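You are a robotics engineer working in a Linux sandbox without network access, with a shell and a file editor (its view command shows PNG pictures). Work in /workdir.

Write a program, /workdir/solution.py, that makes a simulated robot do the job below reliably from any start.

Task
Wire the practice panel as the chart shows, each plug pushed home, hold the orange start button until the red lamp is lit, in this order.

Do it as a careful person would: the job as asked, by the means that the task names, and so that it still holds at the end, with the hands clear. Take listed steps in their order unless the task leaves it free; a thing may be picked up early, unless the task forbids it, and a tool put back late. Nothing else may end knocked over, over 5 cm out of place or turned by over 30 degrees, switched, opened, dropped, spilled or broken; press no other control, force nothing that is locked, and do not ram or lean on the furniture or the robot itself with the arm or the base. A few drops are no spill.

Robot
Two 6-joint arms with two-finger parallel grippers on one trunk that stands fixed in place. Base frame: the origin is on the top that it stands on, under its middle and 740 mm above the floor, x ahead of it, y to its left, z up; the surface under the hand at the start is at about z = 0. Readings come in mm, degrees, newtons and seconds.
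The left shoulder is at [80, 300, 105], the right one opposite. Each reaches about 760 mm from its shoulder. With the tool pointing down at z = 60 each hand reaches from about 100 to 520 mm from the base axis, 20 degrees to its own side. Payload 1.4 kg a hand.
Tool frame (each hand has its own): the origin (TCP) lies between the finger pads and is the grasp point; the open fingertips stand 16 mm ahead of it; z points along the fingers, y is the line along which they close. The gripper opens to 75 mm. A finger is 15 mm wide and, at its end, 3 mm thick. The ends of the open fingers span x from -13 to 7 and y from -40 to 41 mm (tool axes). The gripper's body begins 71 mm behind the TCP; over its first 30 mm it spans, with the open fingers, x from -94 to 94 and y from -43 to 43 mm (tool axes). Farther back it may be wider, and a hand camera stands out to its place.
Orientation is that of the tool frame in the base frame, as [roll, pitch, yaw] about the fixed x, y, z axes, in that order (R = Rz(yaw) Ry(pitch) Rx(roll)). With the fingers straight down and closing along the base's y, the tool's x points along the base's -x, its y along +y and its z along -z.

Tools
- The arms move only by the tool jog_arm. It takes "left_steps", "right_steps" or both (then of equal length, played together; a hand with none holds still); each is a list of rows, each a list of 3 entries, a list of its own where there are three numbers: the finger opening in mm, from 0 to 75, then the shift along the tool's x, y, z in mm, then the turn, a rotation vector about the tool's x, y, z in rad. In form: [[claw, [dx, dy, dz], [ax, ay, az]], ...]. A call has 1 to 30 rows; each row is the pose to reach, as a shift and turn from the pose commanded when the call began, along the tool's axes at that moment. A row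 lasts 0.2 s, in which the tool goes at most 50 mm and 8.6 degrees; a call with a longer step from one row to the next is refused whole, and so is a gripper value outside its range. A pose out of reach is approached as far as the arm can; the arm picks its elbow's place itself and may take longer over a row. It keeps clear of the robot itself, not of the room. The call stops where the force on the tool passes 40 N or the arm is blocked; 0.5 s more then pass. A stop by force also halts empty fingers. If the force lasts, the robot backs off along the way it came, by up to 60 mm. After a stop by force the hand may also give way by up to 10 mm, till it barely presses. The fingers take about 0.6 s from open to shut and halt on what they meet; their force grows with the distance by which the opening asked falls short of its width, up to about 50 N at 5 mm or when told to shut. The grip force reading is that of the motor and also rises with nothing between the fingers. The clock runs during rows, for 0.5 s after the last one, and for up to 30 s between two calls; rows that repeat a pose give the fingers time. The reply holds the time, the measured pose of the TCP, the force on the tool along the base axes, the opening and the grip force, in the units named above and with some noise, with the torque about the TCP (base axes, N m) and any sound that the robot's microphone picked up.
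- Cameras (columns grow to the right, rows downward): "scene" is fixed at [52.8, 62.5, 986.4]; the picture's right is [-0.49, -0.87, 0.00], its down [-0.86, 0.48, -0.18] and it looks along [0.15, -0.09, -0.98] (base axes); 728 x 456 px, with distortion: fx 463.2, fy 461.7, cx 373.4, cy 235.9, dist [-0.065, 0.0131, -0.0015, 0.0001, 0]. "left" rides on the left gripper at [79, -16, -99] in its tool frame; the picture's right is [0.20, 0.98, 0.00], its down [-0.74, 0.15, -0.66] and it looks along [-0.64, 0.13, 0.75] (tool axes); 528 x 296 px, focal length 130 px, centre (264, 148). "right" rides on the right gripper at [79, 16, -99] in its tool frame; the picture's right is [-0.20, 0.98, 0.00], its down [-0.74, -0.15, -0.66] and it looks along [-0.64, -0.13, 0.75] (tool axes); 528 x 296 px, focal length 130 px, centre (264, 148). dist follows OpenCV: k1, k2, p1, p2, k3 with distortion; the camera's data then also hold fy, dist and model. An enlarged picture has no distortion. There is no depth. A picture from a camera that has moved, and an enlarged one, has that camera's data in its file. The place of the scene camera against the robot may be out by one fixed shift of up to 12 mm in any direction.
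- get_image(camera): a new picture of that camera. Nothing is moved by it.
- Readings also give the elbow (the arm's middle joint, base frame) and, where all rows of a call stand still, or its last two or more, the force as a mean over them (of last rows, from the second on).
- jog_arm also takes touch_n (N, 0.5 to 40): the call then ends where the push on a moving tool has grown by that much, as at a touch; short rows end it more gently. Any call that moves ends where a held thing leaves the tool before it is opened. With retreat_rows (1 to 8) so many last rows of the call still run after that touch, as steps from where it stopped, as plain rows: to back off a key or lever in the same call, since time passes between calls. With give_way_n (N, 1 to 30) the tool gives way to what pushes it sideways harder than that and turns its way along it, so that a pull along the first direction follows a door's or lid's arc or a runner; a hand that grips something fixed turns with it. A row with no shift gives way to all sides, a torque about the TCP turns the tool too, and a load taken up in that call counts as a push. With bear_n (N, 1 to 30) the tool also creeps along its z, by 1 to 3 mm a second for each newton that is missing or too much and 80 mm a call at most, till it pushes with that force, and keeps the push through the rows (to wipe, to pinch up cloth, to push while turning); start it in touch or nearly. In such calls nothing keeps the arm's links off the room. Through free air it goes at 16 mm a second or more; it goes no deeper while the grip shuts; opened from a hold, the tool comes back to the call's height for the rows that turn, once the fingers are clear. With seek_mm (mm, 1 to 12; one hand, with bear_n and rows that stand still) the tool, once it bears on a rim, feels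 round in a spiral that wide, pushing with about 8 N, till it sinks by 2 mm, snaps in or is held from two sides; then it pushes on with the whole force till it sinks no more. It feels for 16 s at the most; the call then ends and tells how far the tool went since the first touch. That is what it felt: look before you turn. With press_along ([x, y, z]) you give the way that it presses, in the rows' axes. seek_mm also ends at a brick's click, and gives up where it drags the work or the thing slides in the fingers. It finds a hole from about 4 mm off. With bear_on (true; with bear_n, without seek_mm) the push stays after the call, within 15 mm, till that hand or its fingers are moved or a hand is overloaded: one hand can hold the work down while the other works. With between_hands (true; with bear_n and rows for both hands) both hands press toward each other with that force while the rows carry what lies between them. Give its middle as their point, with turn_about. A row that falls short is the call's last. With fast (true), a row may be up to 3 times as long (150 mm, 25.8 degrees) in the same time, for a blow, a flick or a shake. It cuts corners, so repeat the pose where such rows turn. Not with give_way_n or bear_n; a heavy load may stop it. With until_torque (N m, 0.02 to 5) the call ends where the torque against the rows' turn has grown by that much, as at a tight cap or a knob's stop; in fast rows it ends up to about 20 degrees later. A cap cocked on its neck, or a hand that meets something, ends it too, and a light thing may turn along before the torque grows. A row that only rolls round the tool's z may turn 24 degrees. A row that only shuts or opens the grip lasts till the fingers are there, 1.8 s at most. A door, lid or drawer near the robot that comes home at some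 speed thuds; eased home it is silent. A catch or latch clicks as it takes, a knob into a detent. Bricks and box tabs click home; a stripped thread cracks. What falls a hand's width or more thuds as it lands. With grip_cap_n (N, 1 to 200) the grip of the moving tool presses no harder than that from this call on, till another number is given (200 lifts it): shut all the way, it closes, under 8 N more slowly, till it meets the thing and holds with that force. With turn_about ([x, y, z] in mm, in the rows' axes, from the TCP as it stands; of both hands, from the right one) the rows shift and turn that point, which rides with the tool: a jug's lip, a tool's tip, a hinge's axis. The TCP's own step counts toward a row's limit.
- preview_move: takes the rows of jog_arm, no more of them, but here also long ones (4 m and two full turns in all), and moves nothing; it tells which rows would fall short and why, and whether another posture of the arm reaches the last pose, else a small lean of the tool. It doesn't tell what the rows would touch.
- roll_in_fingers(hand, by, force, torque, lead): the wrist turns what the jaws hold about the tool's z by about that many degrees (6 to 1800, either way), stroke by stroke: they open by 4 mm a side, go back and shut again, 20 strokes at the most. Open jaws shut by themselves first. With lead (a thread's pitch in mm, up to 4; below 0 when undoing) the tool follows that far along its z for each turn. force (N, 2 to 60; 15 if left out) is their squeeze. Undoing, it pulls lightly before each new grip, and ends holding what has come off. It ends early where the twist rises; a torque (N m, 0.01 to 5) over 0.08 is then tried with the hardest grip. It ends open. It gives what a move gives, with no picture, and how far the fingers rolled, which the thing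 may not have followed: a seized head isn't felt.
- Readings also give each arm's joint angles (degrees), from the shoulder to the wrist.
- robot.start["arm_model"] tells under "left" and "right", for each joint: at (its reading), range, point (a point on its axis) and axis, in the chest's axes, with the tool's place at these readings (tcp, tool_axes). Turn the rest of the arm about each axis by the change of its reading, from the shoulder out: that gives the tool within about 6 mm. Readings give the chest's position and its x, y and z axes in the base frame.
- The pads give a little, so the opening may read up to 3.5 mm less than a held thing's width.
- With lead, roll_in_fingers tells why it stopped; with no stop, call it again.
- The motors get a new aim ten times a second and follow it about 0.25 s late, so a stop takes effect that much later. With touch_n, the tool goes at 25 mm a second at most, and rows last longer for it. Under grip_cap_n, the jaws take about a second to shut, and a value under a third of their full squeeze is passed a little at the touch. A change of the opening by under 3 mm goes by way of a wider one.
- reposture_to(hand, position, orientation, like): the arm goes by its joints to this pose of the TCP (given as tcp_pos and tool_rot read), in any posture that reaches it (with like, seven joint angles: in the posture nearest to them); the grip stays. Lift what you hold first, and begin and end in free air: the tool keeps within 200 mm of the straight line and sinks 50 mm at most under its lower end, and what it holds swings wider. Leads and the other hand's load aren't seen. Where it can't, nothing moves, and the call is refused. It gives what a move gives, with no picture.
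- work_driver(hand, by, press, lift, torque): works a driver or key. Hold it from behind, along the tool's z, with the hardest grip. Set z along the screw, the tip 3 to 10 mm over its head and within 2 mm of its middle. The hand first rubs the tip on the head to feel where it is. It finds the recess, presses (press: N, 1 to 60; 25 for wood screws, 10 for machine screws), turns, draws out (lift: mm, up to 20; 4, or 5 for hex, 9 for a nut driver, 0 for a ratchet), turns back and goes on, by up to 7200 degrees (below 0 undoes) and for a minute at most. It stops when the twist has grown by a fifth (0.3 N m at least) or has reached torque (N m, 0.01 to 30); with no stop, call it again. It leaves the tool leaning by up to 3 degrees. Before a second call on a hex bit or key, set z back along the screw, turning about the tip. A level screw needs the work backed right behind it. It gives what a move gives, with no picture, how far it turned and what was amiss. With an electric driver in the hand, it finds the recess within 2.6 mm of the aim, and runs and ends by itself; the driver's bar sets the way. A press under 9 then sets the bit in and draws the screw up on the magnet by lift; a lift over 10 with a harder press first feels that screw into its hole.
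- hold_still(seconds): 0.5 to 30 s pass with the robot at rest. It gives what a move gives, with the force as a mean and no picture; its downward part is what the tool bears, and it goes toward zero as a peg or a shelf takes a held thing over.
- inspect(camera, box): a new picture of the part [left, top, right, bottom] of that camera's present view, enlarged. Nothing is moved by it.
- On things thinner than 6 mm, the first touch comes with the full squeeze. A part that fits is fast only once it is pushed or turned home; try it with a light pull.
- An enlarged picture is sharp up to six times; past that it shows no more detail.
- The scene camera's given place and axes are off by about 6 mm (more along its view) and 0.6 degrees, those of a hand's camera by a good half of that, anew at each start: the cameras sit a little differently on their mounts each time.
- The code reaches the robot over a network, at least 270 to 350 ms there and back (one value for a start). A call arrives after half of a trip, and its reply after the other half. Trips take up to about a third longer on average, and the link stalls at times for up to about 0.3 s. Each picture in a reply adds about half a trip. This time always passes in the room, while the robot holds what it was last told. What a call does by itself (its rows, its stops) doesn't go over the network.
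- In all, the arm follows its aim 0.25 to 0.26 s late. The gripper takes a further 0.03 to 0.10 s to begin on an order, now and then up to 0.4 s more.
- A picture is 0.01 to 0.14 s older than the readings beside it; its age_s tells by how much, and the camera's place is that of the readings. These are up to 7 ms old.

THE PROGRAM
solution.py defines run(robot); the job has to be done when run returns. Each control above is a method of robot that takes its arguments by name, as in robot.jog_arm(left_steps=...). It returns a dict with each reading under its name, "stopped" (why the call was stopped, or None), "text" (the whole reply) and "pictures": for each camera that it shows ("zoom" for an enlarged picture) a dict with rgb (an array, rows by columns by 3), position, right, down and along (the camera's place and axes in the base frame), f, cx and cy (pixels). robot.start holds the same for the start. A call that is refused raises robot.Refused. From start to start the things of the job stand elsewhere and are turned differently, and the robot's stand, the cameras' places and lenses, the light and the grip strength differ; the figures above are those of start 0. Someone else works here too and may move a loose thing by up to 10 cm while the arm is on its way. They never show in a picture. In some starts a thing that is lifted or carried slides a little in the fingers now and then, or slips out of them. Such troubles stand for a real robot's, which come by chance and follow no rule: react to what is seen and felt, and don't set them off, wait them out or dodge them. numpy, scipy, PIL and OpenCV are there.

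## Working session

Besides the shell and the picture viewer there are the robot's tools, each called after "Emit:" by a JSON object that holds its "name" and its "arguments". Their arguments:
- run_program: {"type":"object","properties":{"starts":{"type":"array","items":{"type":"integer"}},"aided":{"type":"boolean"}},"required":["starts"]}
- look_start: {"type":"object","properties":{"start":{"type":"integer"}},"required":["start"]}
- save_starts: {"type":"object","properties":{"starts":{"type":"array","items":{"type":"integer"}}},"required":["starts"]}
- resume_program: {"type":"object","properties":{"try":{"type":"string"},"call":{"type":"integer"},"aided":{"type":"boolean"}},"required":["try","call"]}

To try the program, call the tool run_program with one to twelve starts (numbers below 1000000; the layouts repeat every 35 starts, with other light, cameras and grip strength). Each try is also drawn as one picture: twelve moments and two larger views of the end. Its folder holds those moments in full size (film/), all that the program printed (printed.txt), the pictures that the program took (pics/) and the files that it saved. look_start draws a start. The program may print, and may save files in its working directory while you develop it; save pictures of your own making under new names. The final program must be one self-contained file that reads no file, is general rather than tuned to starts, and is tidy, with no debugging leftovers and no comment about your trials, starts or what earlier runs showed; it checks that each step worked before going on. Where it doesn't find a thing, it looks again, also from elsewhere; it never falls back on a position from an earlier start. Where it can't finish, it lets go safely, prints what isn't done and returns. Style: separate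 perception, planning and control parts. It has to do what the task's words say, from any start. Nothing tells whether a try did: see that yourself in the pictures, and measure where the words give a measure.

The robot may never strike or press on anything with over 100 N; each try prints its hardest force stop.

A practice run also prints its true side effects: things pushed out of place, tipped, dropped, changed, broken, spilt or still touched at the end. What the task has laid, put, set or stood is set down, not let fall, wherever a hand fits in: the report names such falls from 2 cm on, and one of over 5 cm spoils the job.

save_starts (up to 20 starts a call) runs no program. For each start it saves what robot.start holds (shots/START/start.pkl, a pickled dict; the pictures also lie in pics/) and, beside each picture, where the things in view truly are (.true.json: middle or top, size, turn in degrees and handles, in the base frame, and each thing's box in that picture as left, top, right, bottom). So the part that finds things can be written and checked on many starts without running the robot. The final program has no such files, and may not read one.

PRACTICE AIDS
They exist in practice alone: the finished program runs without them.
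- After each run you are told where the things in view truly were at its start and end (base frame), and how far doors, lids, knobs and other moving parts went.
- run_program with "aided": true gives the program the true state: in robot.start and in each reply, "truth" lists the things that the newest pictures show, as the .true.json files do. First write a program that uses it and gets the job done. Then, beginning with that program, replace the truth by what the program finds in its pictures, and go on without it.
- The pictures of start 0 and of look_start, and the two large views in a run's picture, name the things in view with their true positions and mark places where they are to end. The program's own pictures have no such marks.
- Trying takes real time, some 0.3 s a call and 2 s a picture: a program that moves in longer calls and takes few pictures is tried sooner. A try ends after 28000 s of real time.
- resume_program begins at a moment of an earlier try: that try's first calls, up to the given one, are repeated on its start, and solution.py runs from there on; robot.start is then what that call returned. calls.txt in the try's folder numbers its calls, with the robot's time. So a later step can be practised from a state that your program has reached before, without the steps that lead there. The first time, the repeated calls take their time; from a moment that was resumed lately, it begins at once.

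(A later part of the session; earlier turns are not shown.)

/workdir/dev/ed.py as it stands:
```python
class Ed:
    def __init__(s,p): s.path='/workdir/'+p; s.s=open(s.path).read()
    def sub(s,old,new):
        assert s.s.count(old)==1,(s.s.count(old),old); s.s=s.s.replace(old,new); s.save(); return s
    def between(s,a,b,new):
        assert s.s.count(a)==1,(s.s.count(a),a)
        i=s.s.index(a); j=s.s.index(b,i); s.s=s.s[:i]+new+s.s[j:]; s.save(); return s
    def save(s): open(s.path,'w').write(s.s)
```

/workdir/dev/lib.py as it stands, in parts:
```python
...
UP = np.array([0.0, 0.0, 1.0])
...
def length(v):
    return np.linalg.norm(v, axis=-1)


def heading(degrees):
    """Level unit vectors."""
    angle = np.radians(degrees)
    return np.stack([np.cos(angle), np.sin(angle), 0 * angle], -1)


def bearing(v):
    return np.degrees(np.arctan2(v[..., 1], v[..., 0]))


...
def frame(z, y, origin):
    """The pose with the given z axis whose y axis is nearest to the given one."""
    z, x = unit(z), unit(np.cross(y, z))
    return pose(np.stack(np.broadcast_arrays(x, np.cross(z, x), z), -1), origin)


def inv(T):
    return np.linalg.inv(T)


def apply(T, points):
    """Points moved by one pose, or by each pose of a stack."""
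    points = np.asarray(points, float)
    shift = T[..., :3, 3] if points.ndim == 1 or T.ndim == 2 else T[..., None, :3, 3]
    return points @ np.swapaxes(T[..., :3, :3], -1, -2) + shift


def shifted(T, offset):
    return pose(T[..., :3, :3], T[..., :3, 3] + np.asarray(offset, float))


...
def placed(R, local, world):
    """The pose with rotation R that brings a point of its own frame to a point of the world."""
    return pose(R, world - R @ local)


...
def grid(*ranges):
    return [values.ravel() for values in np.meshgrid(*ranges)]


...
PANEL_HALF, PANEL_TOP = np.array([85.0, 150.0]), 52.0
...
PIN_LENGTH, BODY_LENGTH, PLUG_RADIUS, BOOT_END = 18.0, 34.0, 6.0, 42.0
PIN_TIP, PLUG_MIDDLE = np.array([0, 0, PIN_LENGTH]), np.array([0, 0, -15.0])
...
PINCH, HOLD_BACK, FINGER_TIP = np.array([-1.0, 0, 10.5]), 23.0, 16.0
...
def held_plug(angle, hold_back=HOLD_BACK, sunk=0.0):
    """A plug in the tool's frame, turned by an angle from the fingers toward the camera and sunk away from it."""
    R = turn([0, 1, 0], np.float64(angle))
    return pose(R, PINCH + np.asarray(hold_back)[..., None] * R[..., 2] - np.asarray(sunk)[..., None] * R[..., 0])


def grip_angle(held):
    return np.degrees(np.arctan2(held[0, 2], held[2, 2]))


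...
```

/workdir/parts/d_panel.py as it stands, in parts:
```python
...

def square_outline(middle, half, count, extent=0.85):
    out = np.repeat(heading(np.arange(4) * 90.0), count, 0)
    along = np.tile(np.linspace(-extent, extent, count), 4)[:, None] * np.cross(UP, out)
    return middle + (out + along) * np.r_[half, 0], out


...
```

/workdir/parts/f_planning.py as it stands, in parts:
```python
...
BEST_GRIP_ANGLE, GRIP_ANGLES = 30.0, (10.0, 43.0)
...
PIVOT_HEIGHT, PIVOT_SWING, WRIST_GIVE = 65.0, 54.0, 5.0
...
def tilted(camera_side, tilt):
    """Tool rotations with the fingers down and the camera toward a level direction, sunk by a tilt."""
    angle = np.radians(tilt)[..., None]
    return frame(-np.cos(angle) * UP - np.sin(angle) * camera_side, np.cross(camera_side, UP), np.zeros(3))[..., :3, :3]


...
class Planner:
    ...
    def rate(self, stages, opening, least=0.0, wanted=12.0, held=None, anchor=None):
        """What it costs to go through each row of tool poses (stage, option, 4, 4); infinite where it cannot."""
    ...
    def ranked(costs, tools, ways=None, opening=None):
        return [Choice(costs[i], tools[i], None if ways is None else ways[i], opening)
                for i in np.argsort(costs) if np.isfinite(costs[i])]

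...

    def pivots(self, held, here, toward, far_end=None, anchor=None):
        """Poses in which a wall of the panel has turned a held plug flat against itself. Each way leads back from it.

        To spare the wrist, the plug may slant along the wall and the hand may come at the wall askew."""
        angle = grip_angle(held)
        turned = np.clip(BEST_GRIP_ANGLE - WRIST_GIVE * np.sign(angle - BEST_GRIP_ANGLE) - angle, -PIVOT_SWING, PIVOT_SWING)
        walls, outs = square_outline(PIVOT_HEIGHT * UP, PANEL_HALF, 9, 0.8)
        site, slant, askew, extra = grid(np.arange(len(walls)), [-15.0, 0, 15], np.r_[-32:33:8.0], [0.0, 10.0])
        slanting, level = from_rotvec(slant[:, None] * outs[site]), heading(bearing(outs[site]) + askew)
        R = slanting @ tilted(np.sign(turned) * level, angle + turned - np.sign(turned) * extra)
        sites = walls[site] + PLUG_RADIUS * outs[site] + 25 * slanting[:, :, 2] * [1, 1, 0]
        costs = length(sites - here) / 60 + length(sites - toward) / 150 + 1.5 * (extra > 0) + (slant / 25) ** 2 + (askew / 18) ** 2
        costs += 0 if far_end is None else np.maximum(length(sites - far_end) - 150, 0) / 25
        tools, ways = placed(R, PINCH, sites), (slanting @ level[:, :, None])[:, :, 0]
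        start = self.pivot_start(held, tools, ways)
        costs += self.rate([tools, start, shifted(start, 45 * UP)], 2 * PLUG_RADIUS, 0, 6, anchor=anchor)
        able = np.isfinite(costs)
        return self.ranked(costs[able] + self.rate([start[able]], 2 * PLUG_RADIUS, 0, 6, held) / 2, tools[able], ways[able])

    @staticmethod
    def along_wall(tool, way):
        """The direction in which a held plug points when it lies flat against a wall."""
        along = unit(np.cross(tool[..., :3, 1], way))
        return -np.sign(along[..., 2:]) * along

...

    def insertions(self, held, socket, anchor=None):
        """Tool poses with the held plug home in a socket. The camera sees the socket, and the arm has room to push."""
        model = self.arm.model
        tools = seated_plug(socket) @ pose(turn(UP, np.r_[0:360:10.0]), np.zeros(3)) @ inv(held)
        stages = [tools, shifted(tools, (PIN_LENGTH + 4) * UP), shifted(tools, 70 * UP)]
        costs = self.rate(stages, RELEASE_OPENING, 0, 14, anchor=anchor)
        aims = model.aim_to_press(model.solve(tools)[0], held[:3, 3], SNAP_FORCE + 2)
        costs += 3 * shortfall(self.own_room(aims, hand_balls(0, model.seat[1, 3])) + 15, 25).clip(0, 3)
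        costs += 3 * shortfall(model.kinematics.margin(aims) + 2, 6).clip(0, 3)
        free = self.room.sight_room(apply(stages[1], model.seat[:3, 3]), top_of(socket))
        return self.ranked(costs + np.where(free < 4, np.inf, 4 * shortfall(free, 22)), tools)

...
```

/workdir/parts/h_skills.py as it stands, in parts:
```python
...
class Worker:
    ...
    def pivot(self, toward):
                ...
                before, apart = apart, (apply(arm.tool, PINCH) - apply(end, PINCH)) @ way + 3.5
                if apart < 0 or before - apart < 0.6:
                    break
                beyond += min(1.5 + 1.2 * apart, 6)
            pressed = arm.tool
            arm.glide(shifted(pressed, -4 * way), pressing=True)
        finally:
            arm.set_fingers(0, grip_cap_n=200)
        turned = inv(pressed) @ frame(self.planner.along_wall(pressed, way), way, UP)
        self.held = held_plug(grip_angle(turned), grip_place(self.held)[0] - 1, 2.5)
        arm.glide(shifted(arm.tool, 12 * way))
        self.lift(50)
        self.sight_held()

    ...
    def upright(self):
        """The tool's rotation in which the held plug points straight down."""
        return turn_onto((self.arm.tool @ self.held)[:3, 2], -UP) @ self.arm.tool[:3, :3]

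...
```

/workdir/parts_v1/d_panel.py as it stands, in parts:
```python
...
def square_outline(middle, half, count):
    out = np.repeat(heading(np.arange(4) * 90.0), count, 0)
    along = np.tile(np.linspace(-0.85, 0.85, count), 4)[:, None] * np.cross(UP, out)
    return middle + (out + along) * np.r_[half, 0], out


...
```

```bash
cd /workdir/dev && python - <<'E'
from ed import Ed
e=Ed('parts/f_planning.py')
e.between("    def pivots(self","    def insertions",'''    def pivots(self, held, here, toward, far_end=None, anchor=None):
        """Poses in which a wall of the panel has turned a held plug upright. Each way leads back from that wall.

        To spare the wrist, the hand may come at the wall askew."""
        angle = grip_angle(held)
        turned = np.clip(BEST_GRIP_ANGLE - WRIST_GIVE * np.sign(angle - BEST_GRIP_ANGLE) - angle, -PIVOT_SWING, PIVOT_SWING)
        walls, outs = square_outline(PIVOT_HEIGHT * UP, PANEL_HALF, 11)
        site, askew, extra = grid(np.arange(len(walls)), np.r_[-30:31:6.0], [0.0, 10.0])
        sites, ways = walls[site] + PLUG_RADIUS * outs[site], heading(bearing(outs[site]) + askew)
        tools = placed(tilted(np.sign(turned) * ways, angle + turned - np.sign(turned) * extra), PINCH, sites)
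        start = self.pivot_start(held, tools, ways)
        costs = self.rate([tools, start, shifted(start, 45 * UP)], 2 * PLUG_RADIUS, 0, 6, anchor=anchor)
        costs += self.rate([start], 2 * PLUG_RADIUS, 0, 6, held) / 2 + 1.5 * (extra > 0) + (askew / 18) ** 2
        costs += 0 if far_end is None else np.maximum(length(sites - far_end) - 150, 0) / 25
        return self.ranked(costs + length(sites - here) / 60 + length(sites - toward) / 150, tools, ways)

    @staticmethod
    def pivot_start(held, tool, way):
        """The pose from which the pin sets out toward the wall, low enough to ride up it."""
        tip = apply(tool @ held, PIN_TIP)
        beyond = ((apply(tool, PINCH) - tip) * way).sum(-1) - PLUG_RADIUS
        return shifted(tool, (beyond[..., None] + 12) * way - np.clip(tip[..., 2:] - 24, 0, 16) * UP)

''')
Ed('parts/h_skills.py').sub('''        turned = inv(pressed) @ frame(self.planner.along_wall(pressed, way), way, UP)
        self.held = held_plug(grip_angle(turned), grip''','''        self.held = held_plug(grip_angle(inv(pressed) @ frame(-UP, way, UP)), grip''')
Ed('parts/d_panel.py').sub(', extent=0.85','').sub('-extent, extent','-0.85, 0.85')
E
cd .. && python build.py && cd dev && (python mock.py $(seq 0 2 34) > m0.txt 2>&1 & python mock.py $(seq 1 2 33) > m1.txt 2>&1; wait) ; cat m0.txt m1.txt | grep -v ^Done | sed 's/ d[0-9]* e[0-9]*//g; s/START /S/g; s/FUSE /F/g; s/RUN //g' | cut -c1-400
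```

```text
start 0
Setback: no loose red plug was found.
   Gr90 p36@-88,-51 [S14 az-117 s0.7] Gr90 p36@-88,-77 [X1 az-147 s0.8] Br66 p25@-89,-127 [X2 az-108 s0.7] Yl106 p52@-74,-151 p25@-89,25 [F2 az148 s0.8] Yl114 p60@-75,-151 p25@-89,-50 [S13 az98 s0.7] Rl66 p25@57,154 [+24 V az158 s0.8] Br66 p25@89,-127 [0 V az-168 NOWATCH] | calls 259 738s sim 30s
start 2
  study
Setback: no loose red plug was found.
   Gr90 p36@-44,-153 [S14 az-167 s0.8] Gr90 p36@0,-153 [X1 az173 s0.8] Br66 p25@14,-154 [X2 az-178 s0.8] Yl90 p36@-82,69 [F2 az127 s0.8] Yl98 p44@-87,129 p25@-89,127 [S13 az98 s0.7] Rl66 p25@-89,127 [+24 V az138 s0.8] Br66 p25@14,-154 [0 V az-178 s0.8] | calls 249 708s sim 37s
start 4
   Gr74 p25@89,-127 [X1 az-138 s0.8] Gr74 p25@89,-127 [S14 az-128 s0.8] Br66 p25@-89,-127 [X2 az-108 s0.7] Yl66 p25@89,127 [F2 az138 s0.8] Yl82 p28@89,127 [S13 az98 s0.8] Rl66 p25@14,154 [+24 V az148 s0.8] Rl90 p36@88,50 [F1 az-163 s0.7] Br66 p25@89,-127 [0 V az-168 NOWATCH] | calls 219 555s sim 20s
start 6
   Gr66 p25@-89,-76 [X1 az-137 s0.8] Gr66 p25@-89,-76 [S14 az-127 s0.8] Br74 p25@89,-127 [X2 az-107 s0.7] Yl90 p36@-88,52 [F2 az157 s0.8] Yl90 p36@87,51 [S13 az97 s0.8] Rl66 p25@28,154 [+24 V az148 s0.8] Rl66 p25@89,51 [F1 az-152 s0.8] Br74 p25@89,-127 [0 V az-167 NOWATCH] | calls 223 583s sim 15s
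start 8
   Gr74 p25@89,-127 [X1 az-138 s0.8] Gr74 p25@89,-127 [S14 az-128 s0.8] Br66 p25@42,-154 [X2 az-108 s0.7] Yl66 p25@89,127 [F2 az138 s0.8] Yl66 p25@89,127 [S13 az98 s0.7] Rl74 p25@28,154 [+24 V az148 s0.8] Rl74 p25@71,154 [F1 az-152 s0.8] Br66 p25@89,-127 [0 V az-168 NOWATCH] | calls 219 553s sim 15s
start 10
   Gr66 p25@-15,-154 [X1 az-138 s0.8] Gr90 p36@87,-127 [S14 az-127 s0.8] Br74 p25@42,-154 [X2 az-108 s0.7] Yl90 p36@-88,52 [F2 az157 s0.8] Yl90 p36@88,127 [S13 az97 s0.8] Rl82 p28@89,127 [+24 V az148 s0.8] Rl82 p28@89,50 [F1 az-152 s0.8] Br74 p25@89,-127 [0 V az-168 s0.6] | calls 223 577s sim 17s
start 12
   Gr74 p25@89,-127 [X1 az-138 s0.8] Gr74 p25@89,-127 [S14 az-128 s0.8] Br66 p25@-89,-102 [X2 az-108 s0.7] Yl82 p28@89,127 [F2 az138 s0.8] Yl82 p28@89,127 [S13 az98 s0.7] Rl74 p25@71,154 [+24 V az148 s0.8] Rl74 p25@71,154 [F1 az-152 s0.8] Br66 p25@89,-127 [0 V az-168 NOWATCH] | calls 220 558s sim 14s
start 14
   Gr90 p36@-88,-51 [S14 az-117 s0.8] Gr90 p36@-88,-103 [X1 az-127 s0.7] Br66 p25@89,-127 [X2 az-107 s0.7] Yl66 p25@14,154 [F2 az158 s0.8] Yl66 p25@89,127 [S13 az98 s0.7] Rl66 p25@14,154 [+24 V az178 s0.8] Rl66 p25@57,154 [F1 az-152 s0.8] Br66 p25@89,-127 [0 V az-107 NOWATCH] | calls 220 578s sim 16s
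start 16
Setback: no loose red plug was found.
   Gr66 p25@-89,-76 [S14 az-127 s0.8] Gl90 p36@-72,-152 [X1 az87 s0.7] Br66 p25@-89,-128 [X2 az-107 s0.8] Yl82 p28@-89,26 [F2 az158 s0.8] Yl74 p25@-89,0 [S13 az98 s0.7] Rl66 p25@0,154 [+24 V az158 s0.8] Bl66 p25@-72,-154 [0 V az178 s0.8] | calls 245 691s sim 27s
start 18
   Gr74 p25@-89,-51 [S14 az-128 s0.8] Gl114 p60@-73,-150 p25@-72,-154 [X1 az108 s0.8] Br66 p25@42,-154 [X2 az-108 s0.8] Yl66 p25@89,127 [F2 az138 s0.8] Yl66 p25@89,127 [S13 az98 s0.8] Rl66 p25@0,154 [+24 V az158 s0.8] Rl64 p25@89,50 [F1 az-152 s0.8] Br66 p25@89,-127 [0 V az-168 NOWATCH] | calls 229 578s sim 22s
start 20
Setback: no loose blue plug was found.
   Gr74 p25@89,-127 [X1 az-168 s0.8] Gr74 p25@89,-127 [S14 az-148 s0.8] Br66 p25@-58,-154 [X2 az-168 s0.8] Yl74 p25@-89,127 [F2 az128 s0.8] Yl66 p25@89,127 [S13 az98 s0.8] Rl66 p25@-89,127 [+24 V az138 s0.8] Rl66 p25@-89,127 [F1 az-152 s0.6] | calls 245 717s sim 26s
start 22
Setback: there is no place to turn the plug.
   Gr66 p25@-43,-154 [X1 az-168 s0.8] Gl-90 lay[-154.    1.] Gr82 p28@-89,24 [S14 az-158 s0.8] Br74 p25@28,-154 [X2 az-178 s0.8] Yl82 p28@89,127 [F2 az128 s0.8] Yl90 p36@88,127 [S13 az97 s0.7] Rl66 p25@-89,127 [+24 V az138 s0.8] Rr66 p25@-72,154 [F1 az-138 s0.8] Br74 p25@89,-127 [0 V az-178 s0.8] | calls 237 611s sim 23s
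start 24
  study
Setback: no loose blue plug was found.
   Gr74 p25@89,-127 [X1 az-167 s0.8] Gr74 p25@89,-127 [S14 az-157 s0.8] Yl66 p25@-89,102 [F2 az178 s0.8] Yl66 p25@89,50 [S13 az88 s0.7] Rl66 p25@-89,102 [+24 V az138 s0.8] Rl66 p25@-89,102 [F1 az-162 s0.7] | calls 223 650s sim 26s
start 26
Setback: the right arm has no free route.
Setback: no loose yellow plug was found.
   Gr67 p25@-29,-154 [X1 az-177 s0.8] Gr93 p39@87,-127 [S14 az-167 s0.8] Br74 p25@28,-154 [X2 az-177 s0.8] Yr90 Yl106 p52@-86,130 p25@-89,127 [F2 az128 s0.8] Rl66 p25@-89,127 [+24 V az138 s0.8] Rr74 p25@-72,154 [F1 az-137 s0.8] Br66 p25@89,-127 [0 V az-177 s0.8] | calls 264 749s sim 29s
start 28
Setback: no loose red plug was found.
   Gr66 p25@-14,-154 [X1 az-137 s0.8] Gr66 p25@89,-127 [S14 az-127 s0.8] Br66 p25@42,-154 [X2 az-107 s0.7] Yl66 p25@14,154 [F2 az138 s0.8] Yl67 p25@89,127 [S13 az98 s0.7] Rl66 p25@14,154 [+24 V az148 s0.8] Br66 p25@89,-127 [0 V az-167 s0.6] | calls 234 660s sim 27s
start 30
  study
   Gl82 p28@-72,-154 [S14 az-172 s0.8] Gl82 p28@-72,-154 [X1 az158 s0.8] Br74 p25@-89,-128 [X2 az-108 s0.9] Yl66 p25@-72,154 [F2 az-142 s0.8] Yl66 p25@-28,154 [S13 az98 s0.7] Rl66 p25@-72,154 [+24 V az178 s0.8] Rl66 p25@-28,154 [F1 az-152 s0.8] Bl66 p25@-72,-154 [0 V az168 s0.8] | calls 227 602s sim 16s
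start 32
Setback: no loose blue plug was found.
   Gr90 p36@-88,-77 [X1 az-137 s0.8] Gr90 p36@87,-127 [S14 az-127 s0.8] Br62 p25@-89,-128 [X2 az-107 s0.7] Yl90 p36@-88,78 [F2 az157 s0.8] Yl74 p25@89,127 [S13 az98 s0.8] Rl66 p25@28,154 [+24 V az148 s0.8] Rl66 p25@72,154 [F1 az-152 s0.8] | calls 241 691s sim 21s
start 34
   Gr66 p25@0,-154 [X1 az-137 s0.8] Gr66 p25@89,-127 [S14 az-127 s0.8] Br90 p36@88,-127 [X2 az-147 s0.8] Yl66 p25@-89,76 [F2 az138 s0.8] Yl75 p25@89,127 [S13 az98 s0.8] Rl66 p25@42,154 [+24 V az148 s0.8] Rl66 p25@89,51 [F1 az-152 s0.8] Br82 p28@89,-127 [0 V az-167 NOWATCH] | calls 219 561s sim 16s
start 1
  study
   Gl90 p36@-72,-152 [S14 az157 s0.8] Gl82 p28@-72,-154 [X1 az158 s0.8] Br74 p25@-89,-127 [X2 az-108 s0.8] Yl90 p36@-44,153 [F2 az-173 s0.8] Yl97 p43@-74,152 p25@-29,154 [S13 az98 s0.7] Rl66 p25@-28,154 [+24 V az-172 s0.8] Rl66 p25@-28,154 [F1 az-152 s0.8] Bl66 p25@-72,-154 [0 V az-162 s0.7] | calls 234 614s sim 20s
start 3
   Gr66 p25@-28,-154 [X1 az-178 s0.8] Gr83 p29@-58,-154 [S14 az-167 s0.8] Br74 p25@72,-154 [X2 az-178 s0.8] Yl66 p25@-89,127 [F2 az128 s0.8] Yl66 p25@-89,127 [S13 az98 s0.7] Rl66 p25@-89,127 [+24 V az138 s0.8] Rl66 p25@-89,127 [F1 az-162 s0.7] Br74 p25@89,-127 [0 V az-178 s0.8] | calls 227 602s sim 22s
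start 5
  study
Setback: no loose yellow plug was found.
Setback: no loose red plug was found.
   Gr66 p25@89,-127 [X1 az-138 s0.8] Gr66 p25@89,-127 [S14 az-128 s0.8] Br74 p25@89,-127 [X2 az-108 s0.7] Yl66 p25@0,154 [F2 az138 s0.8] Rl66 p25@14,154 [+24 V az158 s0.8] Br74 p25@89,-127 [0 V az-168 NOWATCH] | calls 250 787s sim 39s
start 7
   Gr82 p28@-15,-154 [X1 az-147 s0.8] Gr106 p52@-73,151 p25@89,25 [S14 az-137 s0.8] Br66 p25@28,-154 [X2 az-167 s0.8] Yl66 p25@-89,76 [F2 az138 s0.8] Yl74 p25@89,127 [S13 az98 s0.7] Rl66 p25@28,154 [+24 V az148 s0.8] Rl66 p25@89,51 [F1 az-152 s0.6] Br66 p25@89,-127 [0 V az-177 s0.8] | calls 233 600s sim 21s
start 9
   Gr66 p25@89,-127 [X1 az-128 s0.8] Gr66 p25@89,-127 [S14 az-128 s0.8] Br66 p25@-89,-127 [X2 az-108 s0.8] Yl66 p25@-43,154 [F2 az178 s0.8] Yl66 p25@-14,154 [S13 az98 s0.7] Rl66 p25@28,154 [+24 V az178 s0.8] Rl66 p25@57,154 [F1 az-152 s0.8] Bl66 p25@-72,-154 [0 V az-172 s0.8] | calls 222 577s sim 15s
start 11
   Gr66 p25@14,-154 [X1 az-148 s0.8] Gr82 p28@89,-127 [S14 az-127 s0.8] Br74 p25@89,-127 [X2 az-108 s0.7] Yl66 p25@-14,154 [F2 az138 s0.8] Yl66 p25@89,127 [S13 az98 s0.7] Rl66 p25@28,154 [+24 V az148 s0.8] Rl66 p25@89,50 [F1 az-152 s0.8] Br74 p25@89,-127 [0 V az-168 s0.6] | calls 221 571s sim 15s
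start 13
   Gr66 p25@89,-127 [X1 az-128 s0.8] Gr66 p25@89,-127 [S14 az-118 s0.8] Br66 p25@-89,-127 [X2 az-108 s0.7] Yl66 p25@0,154 [F2 az178 s0.8] Yl66 p25@0,154 [S13 az98 s0.7] Rl66 p25@72,154 [+24 V az-172 s0.8] Rl66 p25@72,154 [F1 az-152 s0.8] Bl82 p28@-72,-154 [0 V az118 s0.6] | calls 223 581s sim 15s
start 15
   Gr66 p25@-89,-102 [X1 az-138 s0.8] Gr66 p25@-89,-76 [S14 az-128 s0.8] Br66 p25@42,-154 [X2 az-108 s0.7] Yl74 p25@89,127 [F2 az138 s0.8] Yl90 p36@88,127 [S13 az97 s0.8] Rl74 p25@42,154 [+24 V az148 s0.8] Rl74 p25@89,51 [F1 az-152 s0.8] Br66 p25@89,-127 [0 V az-168 s0.6] | calls 224 581s sim 15s
start 17
  study
   Gr66 p25@-89,-128 [X1 az-138 s0.8] Gr66 p25@89,-127 [S14 az-128 s0.8] Br66 p25@89,-127 [X2 az-108 s0.8] Yl82 p28@-29,154 [F2 az158 s0.8] Yl85 p31@88,127 [S13 az97 s0.7] Rl74 p25@57,154 [+24 V az158 s0.8] Rl74 p25@72,154 [F1 az-152 s0.8] Br66 p25@89,-127 [0 V az-118 s0.8] | calls 224 587s sim 20s
start 19
Setback: no loose red plug was found.
   Gr82 p28@89,-127 [X1 az-147 s0.8] Gr66 p25@89,-127 [S14 az-137 s0.8] Br74 p25@43,-154 [X2 az-167 s0.8] Yl66 p25@89,127 [F2 az128 s0.8] Yl66 p25@89,127 [S13 az98 s0.8] Rl66 p25@28,154 [+24 V az148 s0.8] Br74 p25@89,-127 [0 V az-177 s0.8] | calls 238 665s sim 29s
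start 21
  study
   Gr82 p28@89,-127 [X1 az-137 s0.8] Gr82 p28@89,-127 [S14 az-127 s0.8] Br74 p25@89,-127 [X2 az-108 s0.8] Yl74 p25@89,127 [F2 az138 s0.8] Yl66 p25@89,127 [S13 az98 s0.8] Rl74 p25@13,154 [+24 V az158 s0.8] Rl74 p25@57,154 [F1 az-152 s0.8] Br74 p25@89,-127 [0 V az-168 s0.7] | calls 222 561s sim 16s
start 23
   Gl74 p25@89,-127 [X1 az-152 s0.8] Gl82 p28@89,-127 [S14 az-123 s0.8] Bl66 p25@-72,-154 [X2 az178 s0.7] Yl82 p28@-57,154 [F2 az-123 s0.8] Yl90 p36@-28,153 [S13 az-73 s0.6] Rl74 p25@-28,154 [+24 V az-122 NOWATCH] Rl66 p25@-28,154 [F1 az-152 s0.8] Bl74 p25@-72,-154 [0 V az-162 NOWATCH] | calls 217 520s sim 18s
start 25
   Gr82 p28@-58,-154 [S14 az-158 s0.8] Gr82 p28@-14,-154 [X1 az-168 s0.8] Br66 p25@-72,-154 [X2 az-178 s0.8] Yl74 p25@89,127 [F2 az128 s0.8] Yl82 p28@89,127 [S13 az97 s0.8] Rl74 p25@89,127 [+24 V az138 s0.8] Rl74 p25@89,51 [F1 az-162 s0.7] Br66 p25@-72,-154 [0 V az-178 s0.8] | calls 222 574s sim 16s
start 27
Setback: no loose blue plug was found.
   Gr82 p28@-89,0 [S14 az-157 s0.8] Gr90 p36@87,-76 [X1 az-177 s0.8] Br62 p25@-72,-154 [X2 az-168 s0.8] Yl66 p25@-89,102 [F2 az128 s0.8] Yl87 p33@-88,128 [S13 az97 s0.8] Rl66 p25@-89,127 [+24 V az138 s0.8] Rr66 p25@-72,154 [F1 az-138 s0.8] | calls 247 707s sim 29s
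start 29
  study
Setback: no loose green plug was found.
   Br66 p25@43,-154 [X2 az-108 s0.8] Yl66 p25@-14,154 [F2 az138 s0.8] Yl74 p25@89,127 [S13 az98 s0.8] Rl66 p25@43,154 [+24 V az158 s0.8] Rl66 p25@57,154 [F1 az-152 s0.8] Br66 p25@89,-127 [0 V az-158 s0.9] | calls 216 646s sim 20s
start 31
Setback: no loose red plug was found.
   Gr82 p28@89,-127 [X1 az-127 s0.8] Gr90 p36@87,-127 [S14 az-117 s0.8] Br66 p25@89,-127 [X2 az-108 s0.7] Yl74 p25@89,127 [F2 az178 s0.8] Yl74 p25@89,127 [S13 az98 s0.5] Rl66 p25@0,154 [+24 V az-162 s0.8] Bl66 p25@43,-154 [0 V az-162 s0.8] | calls 237 654s sim 23s
start 33
   Gr74 p25@89,-127 [X1 az-138 s0.8] Gr90 p36@88,-127 [S14 az-127 s0.8] Br66 p25@-89,-128 [X2 az-108 s0.8] Yl82 p28@89,127 [F2 az147 s0.8] Yl66 p25@89,127 [S13 az98 s0.8] Rl74 p25@71,154 [+24 V az158 s0.8] Rl74 p25@71,154 [F1 az-152 s0.8] Br66 p25@89,-127 [0 V az-168 NOWATCH] | calls 220 560s sim 15s
```

```bash
cd /workdir && ls && wc -l parts/*.py && cat build.py && cat dev/x1.py
```

```text
build.py
dev
parts
parts_v1
pics
runs
shots
solution.py
src
start0
   149 parts/a_geometry.py
   195 parts/b_models.py
   173 parts/c_pictures.py
   173 parts/d_panel.py
   277 parts/e_plugs.py
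   271 parts/f_planning.py
   147 parts/g_control.py
   358 parts/h_skills.py
   301 parts/i_job.py
  2044 total
import glob,sys
def text(upto='z'):
    return '\n\n'.join(open(f).read().rstrip('\n')+'\n' for f in sorted(glob.glob('/workdir/parts/*.py')) if f.split('/')[-1][0]<=upto)
if __name__=='__main__':
    t=text(); open('/workdir/dev/lib.py','w').write(t)
    if len(sys.argv)>1:
        if sys.argv[1]=='final': open('/workdir/solution.py','w').write(t)
        else: open('/workdir/solution.py','w').write(t+'\n\n'+open('/workdir/dev/'+sys.argv[1]).read())
exec(open('/workdir/dev/hooks.py').read())
_run=run
def run(robot):
    t=time.process_time(); w=time.time(); G['cap']=1500
    try: _run(robot)
    except TimeUp: print('dev time cap'); log('TIME CAP')
    log('cpu',time.process_time()-t,'wall',time.time()-w)
```

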